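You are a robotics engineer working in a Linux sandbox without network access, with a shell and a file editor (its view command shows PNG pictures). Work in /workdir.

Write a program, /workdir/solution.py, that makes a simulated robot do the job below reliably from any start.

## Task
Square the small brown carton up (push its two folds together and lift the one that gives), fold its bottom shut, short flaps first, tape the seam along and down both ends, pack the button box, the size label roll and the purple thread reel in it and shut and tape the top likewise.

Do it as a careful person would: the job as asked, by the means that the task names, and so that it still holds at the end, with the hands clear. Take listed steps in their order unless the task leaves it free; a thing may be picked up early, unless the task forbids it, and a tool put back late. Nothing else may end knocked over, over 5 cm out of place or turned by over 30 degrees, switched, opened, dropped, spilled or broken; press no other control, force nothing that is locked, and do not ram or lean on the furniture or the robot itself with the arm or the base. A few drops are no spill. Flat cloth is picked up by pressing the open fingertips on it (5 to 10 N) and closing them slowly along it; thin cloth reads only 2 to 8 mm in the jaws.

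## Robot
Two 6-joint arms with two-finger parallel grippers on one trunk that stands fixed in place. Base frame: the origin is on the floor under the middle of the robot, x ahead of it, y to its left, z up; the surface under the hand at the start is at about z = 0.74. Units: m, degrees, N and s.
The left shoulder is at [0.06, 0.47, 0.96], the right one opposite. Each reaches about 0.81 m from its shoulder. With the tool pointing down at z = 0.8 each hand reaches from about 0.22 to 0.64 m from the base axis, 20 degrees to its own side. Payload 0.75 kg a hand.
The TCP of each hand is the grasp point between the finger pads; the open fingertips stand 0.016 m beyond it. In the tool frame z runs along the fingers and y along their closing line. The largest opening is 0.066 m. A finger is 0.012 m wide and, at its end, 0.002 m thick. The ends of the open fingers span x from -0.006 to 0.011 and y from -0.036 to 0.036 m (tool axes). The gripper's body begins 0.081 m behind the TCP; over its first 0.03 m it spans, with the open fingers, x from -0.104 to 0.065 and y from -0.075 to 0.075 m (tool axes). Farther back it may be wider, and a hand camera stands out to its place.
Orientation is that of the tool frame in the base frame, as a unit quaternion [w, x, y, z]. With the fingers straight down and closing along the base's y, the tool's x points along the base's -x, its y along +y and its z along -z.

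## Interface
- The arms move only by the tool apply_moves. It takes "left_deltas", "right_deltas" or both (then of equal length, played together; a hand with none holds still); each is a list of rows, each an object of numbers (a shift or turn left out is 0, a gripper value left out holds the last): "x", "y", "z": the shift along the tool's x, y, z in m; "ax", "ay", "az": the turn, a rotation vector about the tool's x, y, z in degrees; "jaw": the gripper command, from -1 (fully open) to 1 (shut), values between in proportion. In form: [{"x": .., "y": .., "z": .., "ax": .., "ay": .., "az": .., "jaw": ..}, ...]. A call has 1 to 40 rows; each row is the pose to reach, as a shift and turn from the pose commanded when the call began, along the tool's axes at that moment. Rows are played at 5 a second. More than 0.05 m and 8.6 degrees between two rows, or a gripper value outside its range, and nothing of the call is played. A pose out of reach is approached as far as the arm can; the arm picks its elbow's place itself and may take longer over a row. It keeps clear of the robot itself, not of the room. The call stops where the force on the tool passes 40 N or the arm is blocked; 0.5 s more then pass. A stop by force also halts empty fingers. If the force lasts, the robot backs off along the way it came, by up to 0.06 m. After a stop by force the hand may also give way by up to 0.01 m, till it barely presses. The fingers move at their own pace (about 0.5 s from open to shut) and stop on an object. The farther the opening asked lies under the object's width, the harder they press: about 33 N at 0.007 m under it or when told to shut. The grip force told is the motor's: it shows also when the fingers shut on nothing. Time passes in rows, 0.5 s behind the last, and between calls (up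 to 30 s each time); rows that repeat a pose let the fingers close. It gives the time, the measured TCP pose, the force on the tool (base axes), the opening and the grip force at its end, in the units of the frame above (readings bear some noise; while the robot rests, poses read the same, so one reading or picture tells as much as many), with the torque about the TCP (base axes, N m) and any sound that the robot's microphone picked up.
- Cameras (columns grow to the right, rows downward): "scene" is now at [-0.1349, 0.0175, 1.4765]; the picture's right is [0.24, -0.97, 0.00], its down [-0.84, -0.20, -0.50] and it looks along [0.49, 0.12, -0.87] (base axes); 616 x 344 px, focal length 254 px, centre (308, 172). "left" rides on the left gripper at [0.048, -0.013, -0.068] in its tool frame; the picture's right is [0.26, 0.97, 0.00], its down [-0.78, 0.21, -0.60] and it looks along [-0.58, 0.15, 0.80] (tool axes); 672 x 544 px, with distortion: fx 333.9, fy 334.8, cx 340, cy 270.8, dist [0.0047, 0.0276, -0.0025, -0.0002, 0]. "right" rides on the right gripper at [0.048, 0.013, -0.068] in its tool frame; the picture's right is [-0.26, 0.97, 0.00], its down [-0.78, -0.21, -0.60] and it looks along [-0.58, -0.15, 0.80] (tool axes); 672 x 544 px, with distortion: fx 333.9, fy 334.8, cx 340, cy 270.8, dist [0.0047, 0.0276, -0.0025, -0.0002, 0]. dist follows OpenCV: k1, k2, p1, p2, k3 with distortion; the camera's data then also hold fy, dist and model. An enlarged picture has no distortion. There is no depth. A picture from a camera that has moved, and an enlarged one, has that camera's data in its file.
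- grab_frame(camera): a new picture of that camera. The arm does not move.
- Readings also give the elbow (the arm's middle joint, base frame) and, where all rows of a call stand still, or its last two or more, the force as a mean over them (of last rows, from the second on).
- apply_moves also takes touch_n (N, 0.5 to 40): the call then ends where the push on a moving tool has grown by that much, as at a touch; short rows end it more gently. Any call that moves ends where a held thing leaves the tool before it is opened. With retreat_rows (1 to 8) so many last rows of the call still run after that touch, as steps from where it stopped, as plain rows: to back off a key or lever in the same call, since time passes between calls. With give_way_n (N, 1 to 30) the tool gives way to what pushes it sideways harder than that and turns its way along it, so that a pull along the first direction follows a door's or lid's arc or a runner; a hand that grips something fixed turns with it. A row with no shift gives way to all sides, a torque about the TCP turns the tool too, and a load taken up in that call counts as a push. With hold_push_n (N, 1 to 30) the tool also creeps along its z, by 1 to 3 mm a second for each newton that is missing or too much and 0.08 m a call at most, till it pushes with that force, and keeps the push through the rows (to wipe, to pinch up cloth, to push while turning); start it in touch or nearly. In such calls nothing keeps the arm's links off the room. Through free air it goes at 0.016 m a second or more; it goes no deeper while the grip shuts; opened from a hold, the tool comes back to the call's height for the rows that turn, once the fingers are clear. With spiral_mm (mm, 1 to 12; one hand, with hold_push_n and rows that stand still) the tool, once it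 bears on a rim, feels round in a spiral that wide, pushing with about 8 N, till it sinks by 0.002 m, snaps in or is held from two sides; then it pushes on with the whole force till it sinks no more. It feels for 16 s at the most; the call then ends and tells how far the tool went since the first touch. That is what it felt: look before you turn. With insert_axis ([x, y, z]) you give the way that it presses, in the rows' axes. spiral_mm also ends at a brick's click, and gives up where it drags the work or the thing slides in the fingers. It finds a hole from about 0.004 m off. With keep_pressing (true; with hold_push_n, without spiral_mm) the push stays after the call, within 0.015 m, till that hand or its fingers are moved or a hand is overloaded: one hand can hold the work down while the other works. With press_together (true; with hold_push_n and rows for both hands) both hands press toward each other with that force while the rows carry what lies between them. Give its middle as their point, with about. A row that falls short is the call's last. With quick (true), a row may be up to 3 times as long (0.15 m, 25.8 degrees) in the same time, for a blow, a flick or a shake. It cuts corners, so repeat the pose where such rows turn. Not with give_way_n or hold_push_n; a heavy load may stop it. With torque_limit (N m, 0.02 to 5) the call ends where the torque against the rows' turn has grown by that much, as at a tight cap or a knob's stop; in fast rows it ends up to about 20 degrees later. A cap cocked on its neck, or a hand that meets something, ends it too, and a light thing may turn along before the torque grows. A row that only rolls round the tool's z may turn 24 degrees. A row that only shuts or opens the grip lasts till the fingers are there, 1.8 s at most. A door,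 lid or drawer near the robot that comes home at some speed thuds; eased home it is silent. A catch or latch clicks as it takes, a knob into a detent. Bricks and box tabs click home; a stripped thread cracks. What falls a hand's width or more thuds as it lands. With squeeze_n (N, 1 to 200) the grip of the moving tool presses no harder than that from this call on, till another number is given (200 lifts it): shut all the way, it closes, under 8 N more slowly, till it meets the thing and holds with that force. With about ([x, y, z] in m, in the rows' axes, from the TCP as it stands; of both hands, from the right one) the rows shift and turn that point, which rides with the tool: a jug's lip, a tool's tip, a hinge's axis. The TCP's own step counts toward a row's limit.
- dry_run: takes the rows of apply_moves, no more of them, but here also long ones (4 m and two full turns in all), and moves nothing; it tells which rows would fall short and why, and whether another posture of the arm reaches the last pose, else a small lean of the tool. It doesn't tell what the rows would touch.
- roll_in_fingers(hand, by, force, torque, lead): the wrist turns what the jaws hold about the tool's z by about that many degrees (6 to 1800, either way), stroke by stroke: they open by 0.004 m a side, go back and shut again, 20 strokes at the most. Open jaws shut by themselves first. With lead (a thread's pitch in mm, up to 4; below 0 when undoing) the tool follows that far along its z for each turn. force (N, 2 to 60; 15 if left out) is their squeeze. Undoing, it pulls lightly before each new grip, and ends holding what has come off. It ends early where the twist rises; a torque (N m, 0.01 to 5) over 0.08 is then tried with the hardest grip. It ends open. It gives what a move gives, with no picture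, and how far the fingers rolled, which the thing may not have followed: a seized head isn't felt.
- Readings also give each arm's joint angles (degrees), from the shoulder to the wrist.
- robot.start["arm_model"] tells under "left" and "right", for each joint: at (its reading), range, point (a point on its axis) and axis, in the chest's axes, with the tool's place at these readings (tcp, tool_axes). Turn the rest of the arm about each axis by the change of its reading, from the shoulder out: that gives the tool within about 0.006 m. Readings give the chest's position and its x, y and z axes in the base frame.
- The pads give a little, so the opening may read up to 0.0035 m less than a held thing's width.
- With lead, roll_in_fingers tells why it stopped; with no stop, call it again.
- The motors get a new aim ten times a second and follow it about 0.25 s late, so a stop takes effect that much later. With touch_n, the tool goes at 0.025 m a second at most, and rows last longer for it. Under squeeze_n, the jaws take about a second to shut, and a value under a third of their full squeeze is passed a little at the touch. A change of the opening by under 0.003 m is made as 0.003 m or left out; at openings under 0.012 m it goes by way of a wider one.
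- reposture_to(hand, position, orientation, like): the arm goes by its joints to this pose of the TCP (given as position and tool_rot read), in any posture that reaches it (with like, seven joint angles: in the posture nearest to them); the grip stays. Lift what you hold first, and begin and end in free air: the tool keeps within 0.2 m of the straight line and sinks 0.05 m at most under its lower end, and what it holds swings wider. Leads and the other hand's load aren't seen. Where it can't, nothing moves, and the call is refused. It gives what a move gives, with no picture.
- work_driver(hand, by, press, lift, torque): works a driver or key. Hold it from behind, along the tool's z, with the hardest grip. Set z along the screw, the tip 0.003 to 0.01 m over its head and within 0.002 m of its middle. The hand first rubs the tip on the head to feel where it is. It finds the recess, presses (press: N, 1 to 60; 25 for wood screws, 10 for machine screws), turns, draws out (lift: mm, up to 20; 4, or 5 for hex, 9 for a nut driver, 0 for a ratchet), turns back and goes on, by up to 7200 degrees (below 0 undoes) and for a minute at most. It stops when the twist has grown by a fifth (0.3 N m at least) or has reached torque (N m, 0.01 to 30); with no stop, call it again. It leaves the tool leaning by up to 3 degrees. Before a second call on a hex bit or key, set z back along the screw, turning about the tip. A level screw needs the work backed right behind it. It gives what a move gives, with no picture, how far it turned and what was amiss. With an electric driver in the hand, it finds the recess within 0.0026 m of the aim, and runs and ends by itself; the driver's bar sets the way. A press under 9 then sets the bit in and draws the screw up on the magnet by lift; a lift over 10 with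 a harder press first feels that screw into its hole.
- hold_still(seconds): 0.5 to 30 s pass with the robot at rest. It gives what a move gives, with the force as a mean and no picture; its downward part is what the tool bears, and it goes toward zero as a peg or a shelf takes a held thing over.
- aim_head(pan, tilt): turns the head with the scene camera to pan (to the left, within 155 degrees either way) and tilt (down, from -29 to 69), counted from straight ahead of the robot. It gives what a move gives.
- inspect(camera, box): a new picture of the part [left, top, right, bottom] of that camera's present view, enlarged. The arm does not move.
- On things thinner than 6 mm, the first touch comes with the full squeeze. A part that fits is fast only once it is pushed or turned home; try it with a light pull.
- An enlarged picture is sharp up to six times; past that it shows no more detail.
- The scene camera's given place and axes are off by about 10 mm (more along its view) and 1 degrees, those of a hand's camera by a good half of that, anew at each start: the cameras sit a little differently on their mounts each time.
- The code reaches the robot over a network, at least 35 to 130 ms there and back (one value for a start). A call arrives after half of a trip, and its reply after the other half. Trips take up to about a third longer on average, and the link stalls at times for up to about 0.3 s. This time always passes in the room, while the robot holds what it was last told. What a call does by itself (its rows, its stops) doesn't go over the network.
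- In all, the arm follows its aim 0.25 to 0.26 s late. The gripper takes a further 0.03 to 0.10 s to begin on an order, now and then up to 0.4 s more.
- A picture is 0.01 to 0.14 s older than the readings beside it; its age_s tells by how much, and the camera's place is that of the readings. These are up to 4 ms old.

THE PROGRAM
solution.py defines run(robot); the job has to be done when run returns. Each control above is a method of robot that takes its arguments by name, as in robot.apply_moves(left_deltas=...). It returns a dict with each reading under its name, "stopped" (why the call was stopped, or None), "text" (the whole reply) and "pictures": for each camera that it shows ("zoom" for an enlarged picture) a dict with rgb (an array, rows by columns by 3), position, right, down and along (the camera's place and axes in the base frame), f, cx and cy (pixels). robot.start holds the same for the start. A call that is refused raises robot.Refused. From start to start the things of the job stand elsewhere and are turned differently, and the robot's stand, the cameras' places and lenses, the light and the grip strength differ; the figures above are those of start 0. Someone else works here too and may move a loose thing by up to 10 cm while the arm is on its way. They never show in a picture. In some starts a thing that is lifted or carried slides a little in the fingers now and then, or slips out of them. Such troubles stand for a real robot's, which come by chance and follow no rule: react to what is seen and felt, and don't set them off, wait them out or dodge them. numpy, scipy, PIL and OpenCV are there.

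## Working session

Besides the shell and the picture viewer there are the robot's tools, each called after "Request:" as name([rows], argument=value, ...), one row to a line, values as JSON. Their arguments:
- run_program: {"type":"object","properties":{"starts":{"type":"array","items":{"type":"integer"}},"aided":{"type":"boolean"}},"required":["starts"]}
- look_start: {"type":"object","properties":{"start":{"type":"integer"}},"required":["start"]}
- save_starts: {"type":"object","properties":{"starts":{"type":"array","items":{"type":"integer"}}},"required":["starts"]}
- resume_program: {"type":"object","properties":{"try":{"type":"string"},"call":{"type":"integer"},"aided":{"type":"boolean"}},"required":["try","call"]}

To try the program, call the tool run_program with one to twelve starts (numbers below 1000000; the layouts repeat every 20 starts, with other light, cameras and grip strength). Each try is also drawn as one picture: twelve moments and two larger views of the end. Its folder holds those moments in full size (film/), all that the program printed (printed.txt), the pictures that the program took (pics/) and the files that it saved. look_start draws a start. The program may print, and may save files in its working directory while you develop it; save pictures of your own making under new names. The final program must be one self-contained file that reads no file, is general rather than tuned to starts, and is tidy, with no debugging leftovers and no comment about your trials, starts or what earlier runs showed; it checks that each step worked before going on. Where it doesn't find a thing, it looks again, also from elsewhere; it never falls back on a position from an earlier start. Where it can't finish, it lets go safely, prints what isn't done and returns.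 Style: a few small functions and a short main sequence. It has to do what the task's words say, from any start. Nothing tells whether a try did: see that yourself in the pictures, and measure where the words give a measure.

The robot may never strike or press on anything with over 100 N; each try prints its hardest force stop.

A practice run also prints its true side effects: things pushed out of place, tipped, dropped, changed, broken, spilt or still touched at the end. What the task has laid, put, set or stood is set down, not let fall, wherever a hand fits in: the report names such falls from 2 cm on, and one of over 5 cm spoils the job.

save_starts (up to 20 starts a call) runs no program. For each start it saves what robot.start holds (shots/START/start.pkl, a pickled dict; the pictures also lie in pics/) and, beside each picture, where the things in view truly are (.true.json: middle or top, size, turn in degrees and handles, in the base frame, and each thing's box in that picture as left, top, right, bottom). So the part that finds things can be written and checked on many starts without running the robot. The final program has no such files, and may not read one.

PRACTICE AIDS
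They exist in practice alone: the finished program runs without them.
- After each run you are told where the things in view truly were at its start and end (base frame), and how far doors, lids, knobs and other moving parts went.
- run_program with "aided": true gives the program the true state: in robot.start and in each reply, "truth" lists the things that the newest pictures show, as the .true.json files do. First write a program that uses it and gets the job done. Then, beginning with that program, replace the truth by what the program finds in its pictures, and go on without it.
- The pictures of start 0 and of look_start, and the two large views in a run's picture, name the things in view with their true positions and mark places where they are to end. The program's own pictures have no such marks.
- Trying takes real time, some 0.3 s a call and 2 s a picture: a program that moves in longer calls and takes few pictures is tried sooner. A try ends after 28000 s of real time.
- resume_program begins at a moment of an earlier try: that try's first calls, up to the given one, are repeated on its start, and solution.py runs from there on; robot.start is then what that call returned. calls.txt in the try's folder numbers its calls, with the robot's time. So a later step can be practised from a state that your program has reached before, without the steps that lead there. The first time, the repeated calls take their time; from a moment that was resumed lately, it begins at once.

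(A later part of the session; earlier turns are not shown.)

```bash
cd /workdir && cat src/b_see.py
```

```text
# ---------------------------------------------------------------- seeing

CARD_COLOUR = np.array([180.0, 143.0, 98.0])


class View:
    """A picture with its camera put right and its colours balanced on the carton's brown."""

    def __init__(self, picture, camera_error, colour_gain):
        self.picture = picture
        self.f, self.middle = picture['f'], np.array([picture['cx'], picture['cy']]) - 0.5
        self.place(camera_error)
        self.rgb = cv2.GaussianBlur(np.asarray(picture['rgb'], np.float32), (0, 0), 1.0) * np.float32(colour_gain)
        self.hue, self.sat, self.val = cv2.split(cv2.cvtColor(self.rgb / 255, cv2.COLOR_RGB2HSV))
        self.tape = self.colour(15, 36, 0.62) & (self.val > 0.25)
        self.card = self.colour(18, 42, 0.33) & (self.val > 0.12)
        self.white = (self.sat < 0.3) & (self.val > 0.5) & (self.rgb[..., 0] > 0.95 * self.rgb[..., 2])
        amber = self.colour(34, 62, 0.4) & (self.val > 0.4)
        self.masks = {'tape': self.tape, 'white': self.white, 'amber': amber, 'red': self.colour(-20, 13, 0.5),
                      'pale': self.white | self.colour(34, 70, 0.2), 'blue': self.colour(200, 240, 0.4),
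                      'purple': self.colour(255, 325, 0.3)}
        self.table = self.colour(180, 240, 0.07) & (self.sat < 0.38) & (self.val > 0.2)
        self.robot = ~self.card & ((self.val < 0.14) | (self.val < 0.28) & (self.sat < 0.45) | (self.val < 0.42) & (self.sat < 0.12))

    def place(self, camera_error):
        self.origin = np.array(self.picture['position']) + camera_error[:3]
        self.axes = Rotation.from_rotvec(camera_error[3:]).apply([self.picture[k] for k in ('right', 'down', 'along')])

    def colour(self, low_hue, high_hue, least_saturation):
        return ((self.hue - low_hue) % 360 < high_hue - low_hue) & (self.sat > least_saturation)

    def project(self, points):
        local = (points - self.origin) @ self.axes.T
        return self.middle + self.f * local[..., :2] / local[..., 2:]

    def ground(self, pixels, z):
        """The points at a height that these pixels show."""
        rays = (np.asarray(pixels) - self.middle) / self.f @ self.axes[:2] + self.axes[2]
        return self.origin + rays * (z - self.origin[2]) / rays[..., 2:]

    def outline(self, solids):
        """The mask of the pixels that some convex solids, given by their corners, cover."""
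        mask = np.zeros(self.val.shape, np.uint8)
        for corners in solids:
            cv2.fillConvexPoly(mask, cv2.convexHull((16 * self.project(corners)).astype(np.int32)), 1, cv2.LINE_8, 4)
        return mask

    def hide(self, solid):
        """Counts what lies within a solid's outline as part of the robot."""
        hidden = self.outline([solid]) > 0
        self.robot, self.white = self.robot | hidden, self.white & ~hidden

    def votes(self, mask):
        """1 for a pixel of the mask, 0 where the robot may hide it, else -1."""
        return np.where(mask, 1, np.where(self.robot, 0, -1)).astype(np.float32)

    def support(self, solids, votes):
        mask = self.outline(solids)
        return cv2.mean(votes, mask)[0] * cv2.countNonZero(mask)

    def share(self, solids, mask):
        """The part of the solids' outline that the mask fills, of all that the robot does not hide."""
        shown = (self.outline(solids) > 0) & (mask | ~self.robot)
        return float((mask & shown).sum() / max(1, shown.sum()))

    def blobs(self, mask, least_area, z):
        """The patches of a mask that are no smaller than an area in m2, as points at a height, the largest first."""
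        count, labels, stats, _ = cv2.connectedComponentsWithStats(cv2.medianBlur(mask.astype(np.uint8), 3))
        areas = stats[:, cv2.CC_STAT_AREA] * ((self.origin[2] - z) / self.axes[2, 2] / self.f) ** 2
        return [self.ground(np.argwhere(labels == k)[:, ::-1], z) for k in np.argsort(-areas) if k and areas[k] > least_area]


def climb(score, start, steps, rounds=5):
    """The parameters of the nearest peak of a score, by a pattern search with shrinking steps."""
    x, steps = np.array(start, float), np.array(steps, float)
    best = score(x)
    for _ in range(rounds):
        for _ in range(25):
            before = x
            for change in (*np.diag(steps), *np.diag(-steps), None):
                trial = 2 * x - before if change is None else x + change
                value = score(trial)
                if value > best:
                    x, best = trial, value
            if x is before:
                break
        steps /= 2
    return x


def slide(score, start, steps):
    """Like climb, for a score whose peak is a slanting ridge."""
    x = np.zeros(len(start))
    for size in (1, 0.5, -0.3):
        simplex = x + size * np.vstack([0 * x, np.eye(len(x))])
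        x = minimize(lambda k: -score(start + k * steps), x, method='Nelder-Mead',
                     options={'initial_simplex': simplex, 'xatol': 0.03, 'fatol': np.inf}).x
    return start + x * steps


def placed(solids, x, y, yaw=0.0):
    turn = rot(Z, yaw).T
    return [corners @ turn + [x, y, TABLE] for corners in solids]


def long_axis(points):
    """The yaw of the longer side of the least rectangle round some points."""
    _, (a, b), angle = cv2.minAreaRect(np.float32(points[:, :2] * 1000))
    return angle if a > b else angle + 90

# the carton, hinge to hinge
LENGTH, WIDTH, HEIGHT, FLAP, BOARD = 0.19, 0.129, 0.096, 0.066, 0.0035
EDGE = HEIGHT / 2 + FLAP
RIM_ON_FLAPS, RIM_ON_BOTTOM = TABLE + FLAP + HEIGHT, TABLE + BOARD + HEIGHT
# the walls spring back till the short flaps stop them
WALL_ANGLE = {RIM_ON_FLAPS: 87.5, RIM_ON_BOTTOM: 92.5}


def lying_carton(opening=2.0, tilt=0.0):
    """The carton's boards as it lies: x from its left fold, opened by an angle and tilted about that fold."""
    front, side = (size * np.array([cos(a), 0, sin(a)]) for size, a in ((LENGTH, tilt), (WIDTH, tilt + opening)))
    solids = []
    for start, along, upper in ((0 * X, front, -1), (front, side, -1), (0 * X, side, 1), (side, front, 1)):
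        axes = np.array([unit(along), Y, upper * np.cross(unit(along), Y)])
        reach = EDGE if along is front else EDGE - 0.004
        for inset, half in ((0, HEIGHT / 2), (0.003, reach)):
            solids.append(start + BOARD * Z + cuboid((inset, norm(along) - inset), (-half, half), (0, BOARD)) @ axes)
    return solids


@dataclass
class Flat:
    """The lying carton: the middle of its left fold, the yaw toward its right fold, and how far it is opened and tilted."""
    fold: np.ndarray
    yaw: float
    opening: float = 2.0
    tilt: float = 0.0

    @property
    def axes(self):
        return heading(self.yaw), heading(self.yaw + 90)

    def point(self, along, across=0.0, up=0.0):
        return self.fold + rot(Z, self.yaw) @ [along, across, up]

    def solids(self):
        return placed(lying_carton(self.opening, self.tilt), *self.fold[:2], self.yaw)


def fit_flat(view, guess, lifted=False):
    def model(k):
        return Flat(at_height(k, TABLE), *k[2:])

    votes = view.votes(view.card & ~view.tape)
    start, steps = [*guess.fold[:2], guess.yaw, guess.opening, guess.tilt], [0.008, 0.008, 2, 4, 2]
    size = 5 if lifted else 3
    return model(climb(lambda k: view.support(model(k).solids(), votes), start[:size], steps[:size]))


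def find_flat(view):
    """The flat carton in a picture, or None."""
    for points in view.blobs(view.card & ~view.tape, 0.02, TABLE + 0.008):
        yaw = wrap(long_axis(points) + 90, 180) - 90
        flat = fit_flat(view, Flat(points.mean(0) - (LENGTH + WIDTH) / 2 * heading(yaw), yaw))
        if view.share(flat.solids(), view.card) > 0.9:
            return flat
    return None


@dataclass
class Box:
    """The standing carton: its middle on the table, the yaw of its seam, the angle between its walls,
    the height of its rim, and how far its upper flaps are folded in (the right or near one first)."""
    middle: np.ndarray
    yaw: float
    angle: float = 90.0
    rim: float = RIM_ON_FLAPS
    long_flaps: tuple = (0.0, 0.0)
    short_flaps: tuple = (0.0, 0.0)

    @property
    def axes(self):
        return heading(self.yaw), heading(self.yaw + 90)

    def point(self, along, across=0.0, above_rim=0.0):
        return at_height(self.middle, self.rim) + rot(Z, self.yaw) @ [along, across, above_rim]

    def with_flap(self, kind, side, fold):
        return replace(self, **{kind: tuple(fold if k == side else old for k, old in zip((-1, 1), getattr(self, kind)))})

    def corner(self, along, across, outset=BOARD / 2):
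        """The top corner on the side that two signs give."""
        return self.point(along * LENGTH / 2, across * (BOARD / 2 + outset)) + across * WIDTH / 2 * heading(self.yaw + self.angle) \
            + along * outset * heading(self.yaw + self.angle - 90)

    def wall(self, along, across):
        """The middle of the flap hinge on the side that one sign gives, and the direction into the carton there."""
        if along:
            return self.point(along * LENGTH / 2, 0, -0.004), -along * heading(self.yaw + self.angle - 90)
        return self.point(0, across * BOARD / 2) + across * WIDTH / 2 * heading(self.yaw + self.angle), -across * self.axes[1]

    def solids(self):
        corners = [self.corner(*signs, 0) for signs in product((-1, 1), repeat=2)]
        solids = [np.array(corners + [at_height(c, TABLE) for c in corners])]
        for side, long, short in zip((-1, 1), self.long_flaps, self.short_flaps):
            for ends, inward, fold, drop in (([self.corner(k, side, 0) for k in (-1, 1)], self.yaw + 90, long, 0),
                                             ([self.corner(side, k, 0) for k in (-1, 1)], self.yaw + self.angle - 90, short, 0.004)):
                hinge = np.array(ends) + 0.004 * unit(ends[1] - ends[0]) * [[1], [-1]] - drop * Z
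                solids.append(np.vstack([hinge, hinge + FLAP * (cos(fold) * Z - sin(fold) * side * heading(inward))]))
        return solids


def box_votes(view):
    """Votes for the standing carton; they count little next to white, for the leaflet's pictures are of the same brown."""
    near_white = cv2.distanceTransform(np.uint8(~view.white), cv2.DIST_L2, 3) < 0.025 * view.f
    return view.votes(view.card) * np.where(near_white & view.card, 0.3, 1).astype(np.float32) - view.white


def fit_box(view, votes, guess, free=None):
    """Fits the carton's place and yaw and, if named as free, its 'angle' or its 'long_flaps'."""
    def model(k):
        more = {'angle': k[-1], 'long_flaps': tuple(k[3:])}
        return replace(guess, middle=at_height(k, TABLE), yaw=k[2], **({free: more[free]} if free else {}))

    start = np.hstack([guess.middle[:2], guess.yaw, getattr(guess, free) if free else []])
    return model(slide(lambda k: view.support(model(k).solids(), votes), start, np.array([0.012, 0.012, 5, 8, 8])[:len(start)]))


FINGERS = np.vstack([cuboid((-0.004, 0.004), (-0.001, 0.001), (0,)), cuboid((-0.021, 0.021), (-0.014, 0.014), (-0.04,))])


def find_fingertip(view, p, R, within):
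    """The pixel of the shut fingertips that are expected at a pose, or None."""
    scale = view.f / ((p - view.origin) @ view.axes[2])
    size, pad = int(0.022 * scale), int(within * scale)
    expected = view.project(p)
    x, y = np.round(expected).astype(int)
    if not (size <= x < view.val.shape[1] - size and size <= y < view.val.shape[0] - size):
        return None
    wedge = view.outline([p + FINGERS @ R.T])[y - size:y + size + 1, x - size:x + size + 1] > 0
    disc = np.hypot(*np.mgrid[-size:size + 1, -size:size + 1]) <= size
    template = np.float32(disc * np.where(wedge, 1, -1) / disc.sum())
    dark = np.pad(np.float32(2 * np.clip((0.42 - view.val) / 0.16, 0, 1) * (view.sat < 0.45) - 1), pad)
    match = cv2.matchTemplate(dark[y - size:y + size + 2 * pad + 1, x - size:x + size + 2 * pad + 1], template, cv2.TM_CCORR)
    _, best, _, place = cv2.minMaxLoc(match)
    return expected + place - pad if best > 0.75 else None


@dataclass
class Thing:
    """A loose thing: its size, its parts (each with its colour and the colour that it covers),
    its place on the carton's floor, and where it was last seen."""
    name: str
    size: tuple
    parts: list
    slot: tuple = None
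    middle: np.ndarray = None
    yaw: float = 0.0

    @property
    def round(self):
        return self.size[0] == self.size[1]

    def point(self, along=0.0, across=0.0, up=0.0):
        return self.middle + rot(Z, self.yaw) @ [along, across, up]

    def gap(self, points):
        """How near some points come to it."""
        x, y, z = np.abs((points - self.middle) @ rot(Z, self.yaw)).T
        beside = np.hypot(x, y) - self.size[0] / 2 if self.round else np.maximum(x - self.size[0] / 2, y - self.size[1] / 2)
        return np.maximum(beside, z - self.size[2]).min()


def reel():
    parts = [(cylinder(0.0205, (0.004, 0.056)), 'purple', None), (cylinder(0.022, (0.055, 0.058)), 'pale', 'purple')]
    return Thing('the thread reel', (0.044, 0.044, 0.058), parts, (0.017, -0.031))


def label_roll():
    parts = [(cylinder(0.0115, (0.03,)), 'amber', 'white'), (cylinder(0.025, (0, 0.03)), 'white', None)]
    return Thing('the label roll', (0.05, 0.05, 0.03), parts, (0.034, 0.031))


def button_box():
    parts = [(cuboid((-0.0375, 0.0375), (-0.024, 0.024), (0, 0.032)), 'blue', None),
             (cuboid((-0.031, 0.031), (-0.018, 0.018), (0.032,)), 'white', 'blue')]
    return Thing('the button box', (0.075, 0.048, 0.032), parts, (-0.036, 0.02))


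def tape_gun():
    parts = [(cuboid((-0.06, 0.067), (-0.009, 0.009), (0.013, 0.045)), 'red', None),
             (cylinder(0.0505, (0.004, 0.054), 0.128, 0.0275), 'tape', None),
             (cylinder(0.036, (0.053,), 0.128, 0.0275), 'red', 'tape')]
    return Thing('the tape gun', (0.12, 0.022, 0.047), parts)


def find_thing(view, thing):
    """Notes where a picture shows the thing best; tells whether it shows it at all."""
    def score(k):
        return sum(view.support(placed([solid], *k), vote) for (solid, _, _), vote in zip(thing.parts, votes))

    def agreement(k):
        masks = [view.outline(placed([solid], *k)) > 0 for solid, _, _ in thing.parts]
        covered = sum((mask for mask, part in zip(masks, thing.parts) if part[2]), 0 * masks[0]) > 0
        shown = [mask if under else mask & ~covered for mask, (_, _, under) in zip(masks, thing.parts)]
        return min((mask & view.masks[part[1]]).sum() / max(1, mask.sum()) for mask, part in zip(shown, thing.parts))

    votes = [view.votes(view.masks[colour]) - (view.votes(view.masks[under]) if under else 0) for _, colour, under in thing.parts]
    first, colour, _ = thing.parts[0]
    fits = [climb(score, [*points.mean(0)[:2], wrap(long_axis(points), 180) + turn], [0.005, 0.005, 4])
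            for points in view.blobs(view.masks[colour], 1.2e-4, TABLE + first[:, 2].mean())[:12] for turn in (0, 180)]
    best = max(fits, key=agreement, default=None)
    if best is None or agreement(best) < 0.45:
        return False
    thing.middle, thing.yaw = at_height(best, TABLE), best[2]
    return True


def leaflet_front(view):
    """The x of the foot of the leaflet that stands behind the work."""
    for points in view.blobs(view.white, 0.01, TABLE)[:1]:
        bands = np.round(points[:, 1] / 0.02)
        return float(np.percentile([points[bands == k, 0].min() for k in np.unique(bands)], 25))
    return None
```

```bash
cd /workdir && cat src/c_cal.py src/d_square.py
```

```text
# ---------------------------------------------------------------- calibration

# fingertip position, yaw and pitch of the left hand, then of the right one
CALIBRATION_POSES = [((0.35, 0.08, 0.89), -90, 12, (0.33, -0.31, 0.89), 90, 12),
                     ((0.39, -0.03, 0.89), -90, 25, (0.37, -0.32, 0.88), 62, 25),
                     ((0.33, -0.05, 0.84), -90, 45, (0.43, -0.18, 0.84), 90, 40),
                     ((0.40, 0.00, 0.84), -120, 55, (0.30, -0.15, 0.83), 120, 55),
                     ((0.42, 0.07, 0.85), -120, 60, (0.39, -0.14, 0.83), 145, 55),
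                     ((0.27, 0.07, 0.90), -120, 55, (0.37, -0.31, 0.90), 150, 70),
                     ((0.27, 0.06, 0.94), -150, 12, (0.26, -0.24, 0.97), 150, 55)]
CAMERA_SPREAD = [0.013, 0.01, 0.013, 0.018, 0.018, 0.018]
JOINT_SPREAD = [1.5, 0.8, 1.0, 4.0, 1.5]
PANS = (-15, -35, 10)


def survey(rig):
    """Parks the arms, balances the colours and finds the flat carton, turning the head if need be."""
    rig.park(rig.left, rig.right)
    for pan in PANS:
        view = rig.overview(pan)
        for points in view.blobs(view.colour(20, 44, 0.28) & (view.val > 0.3), 0.03, TABLE)[:3]:
            columns, rows = np.round(view.project(points)).astype(int).T
            rig.colour_gain = CARD_COLOUR / np.median(view.rgb[rows, columns], axis=0)
            rig.carton = find_flat(View(view.picture, rig.camera_error, rig.colour_gain))
            if rig.carton:
                return
        rig.colour_gain = np.ones(3)
    raise Failed('the carton was not found')


def fold_pixels(view, flat):
    """The pixels of the flat carton's two folds; their true distance tells how far off the camera is."""
    solids, votes = lying_carton(), view.votes(view.card & ~view.tape)
    x, y, yaw, stretch, _ = climb(lambda k: view.support(placed([s * [k[3], k[4], 1] for s in solids], *k[:3]), votes),
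                                  [*flat.fold[:2], flat.yaw, 1, 1], [0.004, 0.004, 1, 0.012, 0.012])
    return view.project(np.array([x, y, TABLE + 0.007]) + np.outer([0, stretch * (LENGTH + WIDTH)], heading(yaw)))


def fit_calibration(rig, shots, within, ruler):
    """Fits the camera's error and the joint offsets to the fingertips that lie near where they are expected."""
    def apply(k):
        rig.camera_error, rig.left.offsets[:5], rig.right.offsets[:5] = k[:6], k[6:11], k[11:]
        for view in [ruler[0]] + [shot[0] for shot in shots]:
            view.place(rig.camera_error)

    def misses(k):
        apply(k * spread)
        tips = [(view.project(arm.forward(q + arm.error(q))[0]) - pixel) / view.f / 0.0015 for view, arm, q, pixel in seen]
        length = norm(np.diff(ruler[0].ground(ruler[1], TABLE + 0.007), axis=0))
        return np.concatenate([*tips, [(length - LENGTH - WIDTH) / 0.0015]])

    def softened(k):
        miss = misses(k)
        return np.concatenate([np.sign(miss) * np.sqrt(4 * np.log1p(miss ** 2 / 4)), k])

    spread = np.array(CAMERA_SPREAD + 2 * JOINT_SPREAD)
    seen = [(view, arm, q, find_fingertip(view, *arm.forward(q + arm.error(q)), within)) for view, arm, q in shots]
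    seen = [shot for shot in seen if shot[3] is not None]
    rough = least_squares(lambda k: np.concatenate([misses(k) / 3, k]), np.zeros(16), loss='soft_l1').x
    miss = misses(least_squares(softened, rough).x)[:-1].reshape(-1, 2)
    return [arm for (_, arm, _, _), m in zip(seen, miss) if norm(m) < 3]


def calibrate(rig):
    """Shows the fingertips to the camera in several postures, so that hands and pictures agree."""
    view = rig.look(rig.carton.point(0.16), 0.28)
    ruler, shots = (view, fold_pixels(view, fit_flat(view, rig.carton))), []
    for nudge in (0 * Y, 0.03 * X - 0.04 * Y):
        for poses in CALIBRATION_POSES:
            goals = {arm: (nudge + p, aim(yaw, pitch), SHUT) for arm, (p, yaw, pitch) in ((rig.left, poses[:3]), (rig.right, poses[3:]))}
            rig.travel(goals)
            view = rig.look((rig.left.p + rig.right.p) / 2, norm(rig.left.p - rig.right.p) / 2 + 0.12)
            shots += [(view, arm, arm.read_joints()) for arm in goals]
        rig.park(rig.left, rig.right, clear=0)
        fit_calibration(rig, shots, 0.06, ruler)
        agreed = fit_calibration(rig, shots, 0.012, ruler)
        if min(agreed.count(rig.left), agreed.count(rig.right)) >= 5:
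            return
    raise Failed('the camera does not show the fingertips')


def locate(rig, thing):
    """Finds a thing where it was last seen, or else anywhere on the table, turning the head if need be."""
    if thing.middle is not None and find_thing(rig.look(thing.middle, 0.3), thing):
        return
    for pan in PANS:
        if find_thing(rig.overview(pan), thing):
            find_thing(rig.look(thing.middle, 0.3), thing)
            rig.turn_head(PANS[0])
            return
    raise Failed(f'{thing.name} was not found')


def has_moved(rig, thing):
    """A last look at a thing, past the hand that is about to take it."""
    seen = replace(thing)
    find_thing(rig.look(thing.middle, 0.3), seen)
    return norm(seen.middle - thing.middle) > 0.012


def see_flat(rig):
    """The flat carton as it lies now."""
    flat = find_flat(rig.look(rig.carton.point(0.16), 0.3)) or find_flat(rig.overview(PANS[0]))
    if not flat:
        raise Failed('the carton was lost from sight')
    rig.carton = flat
    return flat


def see_lifted(rig, flat):
    """The lying carton, which may be opened or tilted."""
    view = rig.look(flat.point(0.16, 0, 0.05), 0.3)
    votes = view.votes(view.card & ~view.tape)
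    fits = [fit_flat(view, replace(flat, opening=opening, tilt=tilt), lifted=True) for opening, tilt in ((48, 0), (22, 0), (2, 15))]
    return max(fits, key=lambda fit: view.support(fit.solids(), votes))


def see_box(rig, free=None):
    """The standing carton as it is now; it is sought farther round if it is not where it was."""
    for reach, half_width in ((0.03, 0.36), (0.12, 0.5)):
        old, view = rig.carton, rig.look(rig.carton.point(0, 0, -0.03), half_width)
        view.hide(rig.right.where() + cuboid(*[(-0.04, 0.04)] * 3))
        votes, shifts = box_votes(view), np.arange(-reach, reach + 0.01, 0.03)

        def support(box):
            return view.support(box.solids(), votes)

        guesses = [max((replace(old, middle=old.middle + [x, y, 0], yaw=old.yaw + turn) for x, y in product(shifts, shifts)), key=support)
                   for turn in (0, -15, 15, -35, 35)]
        box = max((fit_box(view, votes, guess, free) for guess in guesses), key=support)
        if view.share(box.solids(), view.card) > 0.85:
            rig.carton = box
            return box
    raise Failed('the carton was lost from sight')


def find_everything(rig):
    view = rig.overview(PANS[0])
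    rig.back = leaflet_front(view) or see_flat(rig).fold[0] + 0.15
    rig.gun, rig.goods = tape_gun(), [button_box(), reel(), label_roll()]
    for thing in [rig.gun] + rig.goods:
        find_thing(view, thing)
        locate(rig, thing)


# ---------------------------------------------------------------- squaring up

SEAM_YAW = -33
WALL_MIDDLE = RIM_ON_FLAPS - HEIGHT / 2


def pin(flat, height):
    """The left hand's pose just short of the ledge by which the lower board sticks out."""
    v = flat.axes[1]
    return flat.point(0.108, -EDGE - 0.008, height), rot(v, -28) @ frame(sin(27) * v - cos(27) * Z, v)


def flat_place(rig, flat):
    """The nearest place where the flat carton lies clear of the deck and the gun and in both hands' reach."""
    y = np.clip(flat.fold[1], max(-0.075, rig.gun.middle[1] + 0.473), 0.16)
    least_x = 0.41 - rig.left.deck_room(*pin(Flat(np.array([0.41, y, TABLE]), -90), 0.01))
    return Flat(np.array([np.clip(flat.point(0.16)[0], least_x + 0.011, 0.48), y, TABLE]), -90)


def drag_into_reach(rig):
    """Drags the flat carton under pressed fingertips to where both hands can get at it; it turns only as it slides."""
    for attempt in range(5):
        flat = see_flat(rig)
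        goal = flat_place(rig, flat)
        near = norm(goal.point(0.16) - flat.point(0.16)) < 0.012 + 0.003 * attempt and abs(goal.yaw - flat.yaw) < 5 + 2 * attempt
        if near and rig.left.deck_room(*pin(flat, 0.01)) > 0.006:
            return
        ways = [(arm, [(f.point(along, 0, 0.025), aim(f.yaw + 90, 90)) for f in (flat, goal)])
                for along in (0.155, 0.2, 0.11) for arm in (rig.right, rig.left)]
        arm, ((start, R), (end, turned)) = max(ways, key=lambda way: min(8, way[0].margin(way[1])))
        rig.travel({arm: (start + 0.055 * Z, R, OPEN)})
        arm.move(start)
        rig.settle(arm)
        pressed = arm.feel() - 0.012
        detour = (start + end) / 2 - max(0, 0.04 - norm(end - start) / 2) * Y
        arm.follow([(at_height(start, pressed),), (at_height(detour, pressed), turned), (at_height(end, pressed),)], step=0.005, turn=1.5)
        for _ in range(2):
            arm.shift((end - arm.where()) * [1, 1, 0], step=0.003)
        arm.move(arm.where() + 0.03 * Z, step=0.005)
        rig.park(arm)
    raise Failed('the carton could not be brought into reach')


def lifter(flat, lower_tip, pitch, jaw=OPEN):
    """The right hand with its lower fingertip at a point, set to lift the carton's right fold."""
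    (u, v), slant = flat.axes, np.interp(flat.fold[1], [-0.02, 0.11], [30, 10])
    R = rot(v, -pitch) @ frame(sin(slant) * v - cos(slant) * u, Z)
    return lower_tip + jaw / 2 * R[:, 1], R, jaw


def lifter_arc(flat, angles):
    """The right hand's way round the crease between the two lower walls."""
    radii, pitches = np.interp(angles, [0, 60], [0.115, 0.106]), np.interp(angles, [15, 40], [38, 30])
    return [lifter(flat, flat.point(LENGTH + r * cos(a), -0.07, r * sin(a)), pitch) for a, r, pitch in zip(angles, radii, pitches)]


def lift_fold(rig, flat, pin_height):
    """The left hand pins the lower board by the ledge that sticks out; the right pushes its fold in and up."""
    left, right, (u, v) = rig.left, rig.right, flat.axes
    (ledge, R), beside = pin(flat, 0.02), lifter(flat, flat.point(LENGTH + WIDTH + 0.008, -0.07, 0.02), 38)
    ready = {left: (ledge, R, SHUT), right: beside}
    rig.travel({arm: (p + 0.1 * Z + 0.02 * v, R, jaw) for arm, (p, R, jaw) in ready.items()})
    rig.move({arm: [pose] for arm, pose in ready.items()}, step=0.02)
    rig.settle(left, right)
    floor = replace(flat, fold=flat.fold + (right.feel() - beside[0][2] + 0.02) * Z)
    ledge = at_height(ledge, left.feel() + pin_height)
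    left.move(ledge + 0.016 * Z - 0.003 * v, R, step=0.005)
    left.creep([ledge + ahead * v + up * Z for ahead, up in ((-0.002, 0.009), (0, 0.004), (0.003, 0.001), (0.006, 0), (0.01, 0), (0.014, -0.001))])
    left.follow([(left.p + 0.004 * v - 0.008 * Z,), (left.p + 0.008 * v - 0.024 * Z,)], step=0.002)
    right.follow(lifter_arc(floor, [0]), step=0.004)
    rig.move({right: lifter_arc(floor, np.linspace(2, 48, 24)), left: [(left.p + k * v,) for k in np.linspace(0, 0.012, 24)]})
    opened = see_lifted(rig, flat).opening > 35
    right.follow(lifter_arc(floor, np.linspace(48, 12 * opened, 14)))
    right.shift(0.05 * u + 0.015 * Z, step=0.01)
    left.follow([(left.p + 0.024 * Z - 0.016 * v,), (left.p + 0.04 * Z - 0.03 * v,), (left.p + 0.13 * Z - 0.03 * v,)], step=0.006)
    rig.park(left, right)
    return opened


def ease_open(rig, arm):
    """Lets the standing carton spring open and find its feet between the fingers."""
    for jaw in (0.005, 0.009, 0.013, 0.017, 0.021, 0.025, 0.03, 0.035, 0.045, 0.055, OPEN):
        arm.move(jaw=jaw)
        rig.wait(1)


def stands(rig, expected):
    """Whether the carton is seen to stand where it was put."""
    flat, rig.carton = rig.carton, expected
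    with suppress(Failed):
        box = see_box(rig, 'angle')
        if norm(box.middle - expected.middle) < 0.05 and box.angle < 45:
            return True
    rig.carton = flat
    return False


def stand_up(rig, flat):
    """Pinches the right fold and stands the carton on its top flaps, its far end first so that it comes to stand level."""
    arm = rig.right
    diagonal = norm(LENGTH * X + WIDTH * heading(flat.opening))
    stages = [(diagonal + 0.02, 4, OPEN)] + [(diagonal - 0.028, a, OPEN) for a in np.linspace(4, 26, 10)]
    stages += [(diagonal - 0.028, 26, jaw) for jaw in np.linspace(0.06, 0, 10)]
    path = [lifter(flat, flat.point(r * cos(a), 0, r * sin(a)), 41 - a / 2, jaw) for r, a, jaw in stages]
    rig.travel({arm: (path[0][0] + 0.08 * Z, *path[0][1:])})
    arm.move(path[0][0], step=0.015)
    rig.settle(arm, within=0.003)
    arm.follow(path, step=0.01)
    fold = np.array([min(0.45, rig.back - 0.145), min(flat.fold[1] - 0.02, max(rig.gun.middle[1] + 0.37, -0.04)), TABLE])
    if arm.reading('width') > 0.003:
        p, R, _ = lifter(replace(flat, yaw=-90), fold - 0.288 * Y + 0.19 * Z, 0, SHUT)
        arm.move(p, R, step=0.015, turn=4)
        arm.move(R=rot(X, -5) @ rot(Y, 90) @ R)
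        arm.move(at_height(p, WALL_MIDDLE - 0.012), step=0.004)
    held = arm.reading('width') > 0.003
    ease_open(rig, arm)
    arm.shift(0.01 * Z - 0.06 * Y, step=0.01)
    rig.park(arm)
    return held and stands(rig, Box(fold - 0.157 * Y, -97, angle=13))


def open_and_stand(rig):
    for pin_height in (0.0065, 0.0055, 0.0075, 0.0045, 0.0065, 0.0055):
        drag_into_reach(rig)
        if lift_fold(rig, rig.carton, pin_height) and stand_up(rig, see_lifted(rig, rig.carton)):
            return
    raise Failed('the carton would not open')


def overbend(rig, box, angle):
    """Pushes the two folds together, with the flanks of the shut fingers, till the walls stand at an angle."""
    arms, folds = (rig.left, rig.right), [at_height(box.corner(k, k), WALL_MIDDLE) for k in (-1, 1)]
    line = unit(folds[1] - folds[0])
    flanks = {arm: np.array([0, -0.012 * arm.side, -0.025]) for arm in arms}

    def push(by, share=0.5, **options):
        rig.move({rig.left: [(rig.left.p + share * by * line,)], rig.right: [(rig.right.p - (1 - share) * by * line,)]}, **options)

    def excess():
        diagonal = norm(LENGTH * X + WIDTH * heading(angle)) + BOARD
        return norm(rig.left.where(flanks[rig.left]) - rig.right.where(flanks[rig.right])) - diagonal

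    turns = {rig.left: aim(yaw_of(line) + 52, 25), rig.right: aim(yaw_of(line) + 138, 30)}
    rig.travel({arm: (fold - turns[arm] @ flanks[arm] - 0.025 * arm.side * line + 0.13 * Z, turns[arm], SHUT)
                for arm, fold in zip(arms, folds)})
    rig.move({arm: [(arm.p - 0.13 * Z,)] for arm in arms}, step=0.02)
    rig.settle(*arms)
    push(0.05, step=0.004)
    push(excess(), share=0.15, step=0.004)
    for _ in range(3):
        push(np.clip(excess(), 0, 0.02), step=0.002)
    rig.wait(30)
    rig.carton = Box(at_height(sum(arm.where(flanks[arm]) for arm in arms) / 2, TABLE), yaw_of(line) - 37)
    push(-0.14, step=0.004)
    rig.park(*arms, clear=1.0)


def square_up(rig):
    angle = 128
    for _ in range(4):
        box = see_box(rig, 'angle')
        if box.angle > 86:
            return
        overbend(rig, box, angle)
        angle += 3
    raise Failed('the carton would not stay square')


def carrying_paths(box, middle, turn):
    """The ways in which a hand that pinches one of the upright flaps can shift and turn the carton."""
    stages = [replace(box, middle=box.middle + k * (middle - box.middle), yaw=box.yaw + k * turn) for k in np.linspace(0, 1, 9)]
    upright = [(0, 1), (0, -1)] + [(1, 0), (-1, 0)] * (not any(box.short_flaps))
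    for side, flip, lean in product(upright, (1, -1), (0, -25, 25)):
        walls = [stage.wall(*side) for stage in stages]
        yield [(hinge + 0.03 * Z, rot(inward, lean) @ frame(-Z, flip * inward)) for hinge, inward in walls]


def work_spot(rig):
    """Where the carton is folded and taped: in the left hand's reach, off the leaflet, and beside the goods if may be."""
    x = np.clip(rig.back - 0.19, 0.355, 0.41)
    beside_goods = min([thing.middle[1] - 0.17 for thing in rig.goods], default=0)
    return np.array([x, np.clip(beside_goods, 0.7 * x - 0.418, -0.11), TABLE])


def set_in_place(rig):
    """Turns the carton, by an upright flap, so that its seam runs as the tape gun needs it."""
    arm, spot = rig.right, rig.spot
    for _ in range(4):
        box = see_box(rig, 'angle')
        turn = wrap(SEAM_YAW - box.yaw, 180)
        if norm(spot - box.middle) < 0.015 and abs(turn) < 5 and 78 < box.angle < 94:
            rig.carton = replace(box, yaw=SEAM_YAW - turn, angle=WALL_ANGLE[box.rim])
            return
        turns = [turn] + [turn - 180 * np.sign(turn)] * int(abs(turn) > 70)
        turn, path = max(((t, path) for t in turns for path in carrying_paths(box, spot, t)),
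                         key=lambda way: min(arm.margin(way[1]), 25) + 40 * -way[1][0][1][2, 2])
        (p, R), end = path[0], path[-1][0]
        rig.travel({arm: (p + 0.08 * Z, R, 0.05)})
        arm.move(p, step=0.012)
        rig.settle(arm)
        arm.grip(SHUT)
        arm.follow([(p + 0.014 * Z, R) for p, R in path] + [(end,)], step=0.015, turn=4)
        arm.grip(0.045)
        arm.shift(0.07 * Z, step=0.015)
        rig.carton = replace(box, middle=spot, yaw=box.yaw + turn, angle=WALL_ANGLE[box.rim])
        rig.park(arm)
    raise Failed('the carton could not be turned')
```

```bash
cd /workdir && cat src/e_shut.py
```

```text
# ---------------------------------------------------------------- folding

def bending_path(hinge, inward, upright, lean, fold):
    """The hand first leans over with the pinched flap, then opens and presses it on with the outer fingertip."""
    axis = np.cross(Z, inward)
    # fold, lean, jaw and how far below the flap the hand aims
    keys = [(0, 0, 0, 0.002), (lean, lean, 0, 0.01), (lean + 4, lean, 0.008, 0.01), (lean + 17, lean - 6, 0.04, 0.009), (fold, 0, 0.04, 0.005)]
    stages = np.vstack([np.linspace(a, b, count + 1)[1:] for a, b, count in zip(keys, keys[1:], (11, 1, 4, 10))])
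    return [(hinge + rot(axis, a) @ (0.043 * Z - 0.0015 * inward) - load * Z + rot(axis, b) @ inward * jaw / 2, rot(axis, b) @ upright, jaw)
            for a, b, jaw, load in stages]


def bend_flap(rig, hinge, inward, lean, fold):
    arm = rig.right
    upright = max((frame(-Z, k * inward) for k in (1, -1)), key=lambda R: arm.margin(bending_path(hinge, inward, R, 25, fold)))
    path = max((bending_path(hinge, inward, upright, lean - less, fold) for less in (0, 3, 6, 9)), key=lambda way: min(0, arm.margin(way)))
    rig.travel({arm: (hinge + 0.1 * Z, upright, 0.045)})
    arm.move(hinge + 0.043 * Z, step=0.012)
    rig.settle(arm)
    arm.grip(SHUT)
    arm.follow(path, step=0.01, turn=6)


def crease(rig, hinge, inward):
    """Straddles the wall and its bent flap and squeezes them together; tells whether the flap stayed under the finger."""
    arm, astride = rig.right, hinge + 0.011 * inward
    arm.move(astride + 0.045 * Z, jaw=OPEN)
    rig.settle(arm)
    arm.move(astride - 0.027 * Z, step=0.008)
    arm.move(astride - 0.034 * Z, jaw=0.052, step=0.002)
    rig.settle(arm)
    arm.grip(0.03)
    creased = arm.reading('width') < 0.038
    rig.wait(30 if creased else 0.5)
    arm.grip(0.05 if creased else OPEN)
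    arm.shift(0.07 * Z, step=0.004)
    return creased


def fold_short_flap(rig, side):
    """Bends a short flap in and creases it against its wall, so that it stays down."""
    arm, box = rig.right, see_box(rig)
    hinge, inward = box.wall(side, 0)
    hinge = hinge + 0.015 * box.axes[1]
    bend_flap(rig, hinge, inward, 58, 115)
    arm.shift(0.06 * Z, step=0.008)
    if not any(crease(rig, hinge - back * inward, inward) for back in (0, 0.005, 0.009)):
        raise Failed('a short flap would not stay folded')
    rig.carton = box.with_flap('short_flaps', side, 90)
    rig.park(arm, clear=box.rim + FLAP + 0.03)


def fold_short_flaps(rig):
    set_in_place(rig)
    for side in (-1, 1):
        fold_short_flap(rig, side)


def fold_long_flap(rig, arm):
    """Lays the shut fingers' underside on the edge of the long flap on the arm's side and leads that edge down."""
    box, load = see_box(rig, 'long_flaps'), 0.028 if arm is rig.left else 0.015
    (hinge, inward), first = box.wall(0, arm.side), box.long_flaps[arm is rig.left]

    def pose(fold, below):
        R = aim(box.yaw + 33 - 90 * arm.side, np.interp(fold, [35, 85], [10, 45]))
        return hinge + FLAP * (cos(fold) * Z + sin(fold) * inward) - R @ [0.0105, 0, -0.017] - below * Z, R, SHUT

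    rig.travel({arm: pose(first, -0.04 - FLAP * (1 - cos(first)))})
    arm.move(*pose(first, -0.01), step=0.01)
    rig.settle(arm)
    arm.follow([pose(first + 2, 0.004), pose(first + 8, 0.6 * load)], step=0.004)
    arm.follow([pose(fold, load) for fold in np.linspace(first + 16, 90, 12)], step=0.004)
    rig.wait(20)
    arm.follow([pose(80, 0), pose(55, -0.01), pose(55, -0.05)], step=0.006)
    rig.carton = box.with_flap('long_flaps', arm.side, 55)
    rig.park(arm, clear=0)


def fold_long_flaps(rig):
    set_in_place(rig)
    for arm in (rig.right, rig.left):
        fold_long_flap(rig, arm)
    if min(see_box(rig, 'long_flaps').long_flaps) < 38:
        raise Failed('the long flaps did not stay folded')


# ---------------------------------------------------------------- taping

# the gun lies on its side: x from the handle toward the roller, z along the roller
GUN_GRIP = np.array([0.0583, 0, 0.0107]), frame(sin(40) * X - cos(40) * Z, -Y)
ROLLER = np.array([0.2345, -0.031, 0.029])
GUN_TAPE = [np.vstack([cylinder(0.0125, (0.005, 0.053), *ROLLER[:2]), cuboid((0.1717,), (0.053,), (0.005, 0.053))]),
            cylinder(0.0505, (0.005, 0.053), 0.128, 0.028)]
GUN_HULL = np.vstack([*GUN_TAPE, cuboid((-0.06,), (-0.011, 0.011), (0.011, 0.047))])


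def in_hand(points, grip):
    """Points of the gun in the tool's frame."""
    return (points - grip[0]) @ grip[1]


def gun_pose(box, grip, along, above_rim, pitch, across=0.0, skew=0.0):
    """The hand's pose that puts the gun's roller at a place on the seam's line, with the gun pitched down."""
    u, v = heading(box.yaw + skew), heading(box.yaw + skew + 90)
    nose = cos(pitch) * u - sin(pitch) * Z
    R = np.column_stack([nose, np.cross(-v, nose), -v]) @ grip[1]
    return box.point(along, across, above_rim) - R @ in_hand(ROLLER, grip), R


def gun_aloft(rig):
    """The pose by way of which the gun is carried to the carton and back."""
    y = min(rig.gun.middle[1], rig.carton.middle[1] - 0.38)
    return gun_pose(Box(np.array([0.45, y, TABLE]), SEAM_YAW), GUN_GRIP, 0, 0.05, 65)


def gun_lying(rig, gun, grip=GUN_GRIP):
    """The hand's way from above down to the lying gun, rolled a little where the wrist would be at its limit."""
    p = gun.point(*grip[0])
    ways = [[(p + up * Z, rot(Z, gun.yaw) @ rot(X, roll) @ rot(Y, -raised) @ GUN_GRIP[1]) for up, raised in ((0.075, 10), (0.045, 4), (0, 0))]
            for roll in (0, 4, -4)]
    return max(ways, key=lambda way: min(0, rig.right.margin(way)))


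def see_grip(rig):
    """How the gun has come to sit in the hand, seen against the bare table beside the carton; None if it has slipped too far."""
    def grip(k):
        return GUN_GRIP[0] + k[0] * X, rot(Y, k[1]) @ GUN_GRIP[1]

    def solids(k):
        return [p + in_hand(points, grip(k)) @ R.T for points in GUN_TAPE]

    arm = rig.right
    arm.move(*gun_pose(rig.carton, GUN_GRIP, 0.12, 0.87 - rig.carton.rim, 85, across=-0.17))
    view, (p, R) = rig.look(arm.where(in_hand(ROLLER, GUN_GRIP)) + 0.03 * Z, 0.25), arm.measured()
    votes = view.votes(view.card | view.masks['red'])
    fits = [climb(lambda k: view.support(solids(k), votes), [0, turn], [0.004, 1.5]) for turn in (-3, -12, 6)]
    slid, turned = max(fits, key=lambda k: view.support(solids(k), votes))
    return grip((slid, turned)) if abs(slid) < 0.02 and -24 < turned < 6 else None


def take_gun(rig):
    """Picks the gun up and sees how it sits; tells whether it is fit to work with."""
    arm, (above, near, lying) = rig.right, gun_lying(rig, rig.gun)
    rig.travel({arm: (*above, OPEN)})
    arm.move(*near, step=0.012)
    rig.settle(arm)
    if has_moved(rig, rig.gun) or not arm.move(*lying, step=0.005):
        raise Dropped('the tape gun is not where it was')
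    rig.gun_home = rig.gun_home or replace(rig.gun)
    arm.take(0.016)
    arm.hull = np.vstack([HAND_HULL, in_hand(GUN_HULL, GUN_GRIP)])
    arm.follow([near, above], step=0.01)
    rig.travel({arm: gun_aloft(rig)})
    rig.grip = see_grip(rig)
    return rig.grip is not None


def put_gun_back(rig):
    arm, (above, near, lying) = rig.right, gun_lying(rig, rig.gun_home, rig.grip or GUN_GRIP)
    arm.move(*gun_aloft(rig))
    rig.travel({arm: above})
    rig.settle(arm)
    arm.follow([near, lying], step=0.005)
    arm.grip(OPEN)
    arm.follow([near, above], step=0.015)
    rig.park(arm, clear=0)


def sliding_paths(gun, home):
    """The ways in which a hand that holds the handle from above can slide the lying gun home."""
    turn = wrap(home.yaw - gun.yaw)
    stages = [replace(gun, middle=gun.point(0.09) + k * (home.point(0.09) - gun.point(0.09)) - 0.09 * heading(gun.yaw + k * turn),
                      yaw=gun.yaw + k * turn) for k in np.linspace(0, 1, 13)]
    for count, flip, lean in product((13, 7), (1, -1), (0, 20, 40, -15)):
        R = frame(sin(lean) * X - cos(lean) * Z, flip * Y)
        yield [(stage.point(0.035 + 0.0005 * lean, 0, 0.014), rot(Z, stage.yaw) @ R) for stage in stages[:count]]


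def tidy_gun(rig):
    """Finds the gun, and slides it back to where it was first found if it has fallen elsewhere."""
    arm, home = rig.right, rig.gun_home
    for _ in range(4):
        locate(rig, rig.gun)
        if home is None or norm(rig.gun.point(0.09) - home.point(0.09)) < 0.025 and abs(wrap(rig.gun.yaw - home.yaw)) < 12:
            return
        path = max(sliding_paths(rig.gun, home), key=lambda way: min(5, arm.margin(way)) + len(way) / 3)
        rig.travel({arm: (path[0][0] + 0.09 * Z, path[0][1], OPEN)})
        rig.settle(arm)
        arm.move(path[0][0], step=0.008)
        arm.grip(SHUT)
        arm.follow([(p + 0.004 * Z, R) for p, R in path] + path[-1:], step=0.012, turn=4)
        arm.grip(OPEN)
        rig.park(arm)


def hold_down(rig, along, across, above, R, jaw):
    """Brings the left fingertips in from the side and presses them on the carton's top."""
    arm, box = rig.left, rig.carton
    rig.travel({arm: (box.point(along, 0.11, 0.07), R, jaw)})
    arm.move(box.point(along, 0.075, above))
    rig.settle(arm, within=0.003)
    arm.move(box.point(along, across, above), step=0.012)
    arm.move(box.point(along, across, -0.029), step=0.004)


def let_up(rig):
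    rig.left.move(at_height(rig.left.p, rig.carton.rim + 0.03), step=0.005)
    rig.left.follow([(rig.left.p + 0.09 * rig.carton.axes[1] + up * Z,) for up in (0, 0.04)])


def roll(rig, *places, step=0.004):
    """Leads the gun's roller through places on the seam's line; gives where it ends up: along, across and above it."""
    rig.right.follow([gun_pose(rig.carton, rig.grip, *place) for place in places], step=step, turn=2.5)
    return (rig.right.where(in_hand(ROLLER, rig.grip)) - rig.carton.point(0)) @ rot(Z, rig.carton.yaw)


def tape_far_end(rig):
    """Rolls up the far wall, harder each time, till the tape is heard to come off the roll, and over the edge."""
    for load in (0.023, 0.027, 0.031):
        square = 0.006, see_box(rig).angle - 91.5
        roll(rig, (0.135, 0.05, 90, -0.15), (0.135, 0.05, 101), (0.13, -0.055, 101, *square), step=0.015)
        rig.settle(rig.right, point=in_hand(ROLLER, rig.grip))
        rig.heard, pressed = '', 0.088
        for above in (-0.055, -0.049, -0.045, -0.03, -0.008):
            pressed = max(0.088, roll(rig, (pressed, above, 101, *square))[0]) - load
        if rig.heard.count('rip') > 1 and rig.heard.endswith('rip'):
            roll(rig, (0.084, 0.01, 97), (0.084, 0.032, 97), (0.068, 0.032, 97))
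            return True
        roll(rig, (0.135, -0.008, 97), (0.135, 0.05, 97), (0.135, 0.05, 90, -0.17), step=0.012)
    return False


def tape_top(rig):
    """Rolls along the seam; half way, the left hand changes over from before the roller to behind it."""
    rig.heard = ''
    pressed = roll(rig, (0.068, -0.002, 97))[2] - 0.016
    roll(rig, (0.064, pressed, 97), (-0.005, pressed, 97))
    let_up(rig)
    roll(rig, (-0.02, pressed, 80))
    hold_down(rig, 0.05, 0.01, 0.025, aim(rig.carton.yaw - 65, 26), SHUT)
    roll(rig, (-0.1, pressed, 85, 0.008), (-0.115, 0.005, 85, 0.008))
    return 'snap' not in rig.heard


def tape_near_end(rig):
    """Turns the gun round the edge, rolls down the near wall and pulls away till the tape parts."""
    places = [(-0.122, 0.008, 70), (-0.126, 0.008, 42), (-0.128, -0.02, 42), (-0.088, -0.022, 42), (-0.088, -0.048, 42)]
    roll(rig, *[(*place, 0.011) for place in places])
    roll(rig, (-0.135, -0.048, 45), (-0.15, 0, 60), (-0.15, 0.06, 65), step=0.008)


def tape_seam(rig):
    """Holds the flaps down and lays one strip; tells whether the tape was heard to run all the way."""
    box = see_box(rig, 'long_flaps')
    hold_down(rig, -0.05, 0, 0.07, aim(box.yaw - 47, 38), OPEN)
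    rig.carton = replace(box, long_flaps=(90, 90))
    ran = tape_far_end(rig) and tape_top(rig)
    if ran:
        tape_near_end(rig)
    else:
        rig.right.shift(0.08 * Z, step=0.008)
    let_up(rig)
    rig.park(rig.left, clear=0)
    return ran


def tape_shows(rig):
    """Whether the tape is seen to lie all along the seam and down the near wall."""
    box = see_box(rig)
    view, across = rig.look(box.point(0, 0, -0.03), 0.22), (-0.01, 0.01)
    patches = [cuboid((along, along + 0.02), across, (0,)) for along in np.arange(-0.08, 0.07, 0.02)]
    patches += [cuboid((-LENGTH / 2 - BOARD,), across, (-depth, -depth - 0.012)) for depth in (0.008, 0.02)]
    return min(view.share([np.array([box.point(*corner) for corner in patch])], view.tape) for patch in patches) > 0.6


def tape(rig):
    """Tapes the seam, anew where the gun slips or the strip falls short, and leaves the gun in its place."""
    tidy_gun(rig)
    for _ in range(6):
        ran = False
        with rig.attempt():
            ran = take_gun(rig) and tape_seam(rig)
            put_gun_back(rig)
        tidy_gun(rig)
        if ran and tape_shows(rig):
            return
    raise Failed('the tape would not hold')


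# ---------------------------------------------------------------- turning over

def turn_over(rig):
    """Takes the carton between the open jaws of both hands, by two opposite corners, and rolls it over."""
    box, arms = see_box(rig), (rig.left, rig.right)
    u, v = box.axes
    axis, half_diagonal = unit(u - v), (box.corner(1, -1) - box.corner(-1, 1)) / 2
    turn = -86 - yaw_of(axis)

    def poses(middle, gap, turned=0.0, roll=0.0):
        M, pitch = rot(Z, turned) @ rot(axis, roll), 37 * cos(roll)
        return {arm: (middle + arm.side * M @ ((0.033 - 0.006 * abs(sin(pitch))) * axis - half_diagonal - gap * unit(half_diagonal)),
                      M @ aim(yaw_of(arm.side * axis), pitch) @ rot(Z, 180), OPEN) for arm in arms}

    def go(stages, **options):
        return rig.move({arm: [poses(*stage)[arm] for stage in stages] for arm in arms}, **options)

    start, aloft = at_height(box.middle, WALL_MIDDLE - 0.018), np.array([0.42, -0.12, 0.95])
    end = at_height(box.middle, RIM_ON_BOTTOM - HEIGHT / 2 + 0.018)
    rig.travel(poses(start + 0.14 * Z, 0.04))
    go([(start, 0.04)], step=0.015)
    rig.settle(*arms)
    go([(start, -0.014)], step=0.004)
    go([(start + 0.09 * Z, -0.014), (aloft, -0.014, turn)], step=0.01)
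    go([(aloft, -0.014, turn, roll) for roll in np.linspace(0, 180, 38)])
    go([(end + 0.09 * Z, -0.014, turn, 180), (end - 0.004 * Z, -0.014, turn, 180)], step=0.006)
    go([(end, 0.045, turn, 180)], step=0.005)
    rig.carton = Box(box.middle, box.yaw + turn - 90, WALL_ANGLE[RIM_ON_BOTTOM], RIM_ON_BOTTOM)
    rig.park(*arms)
```

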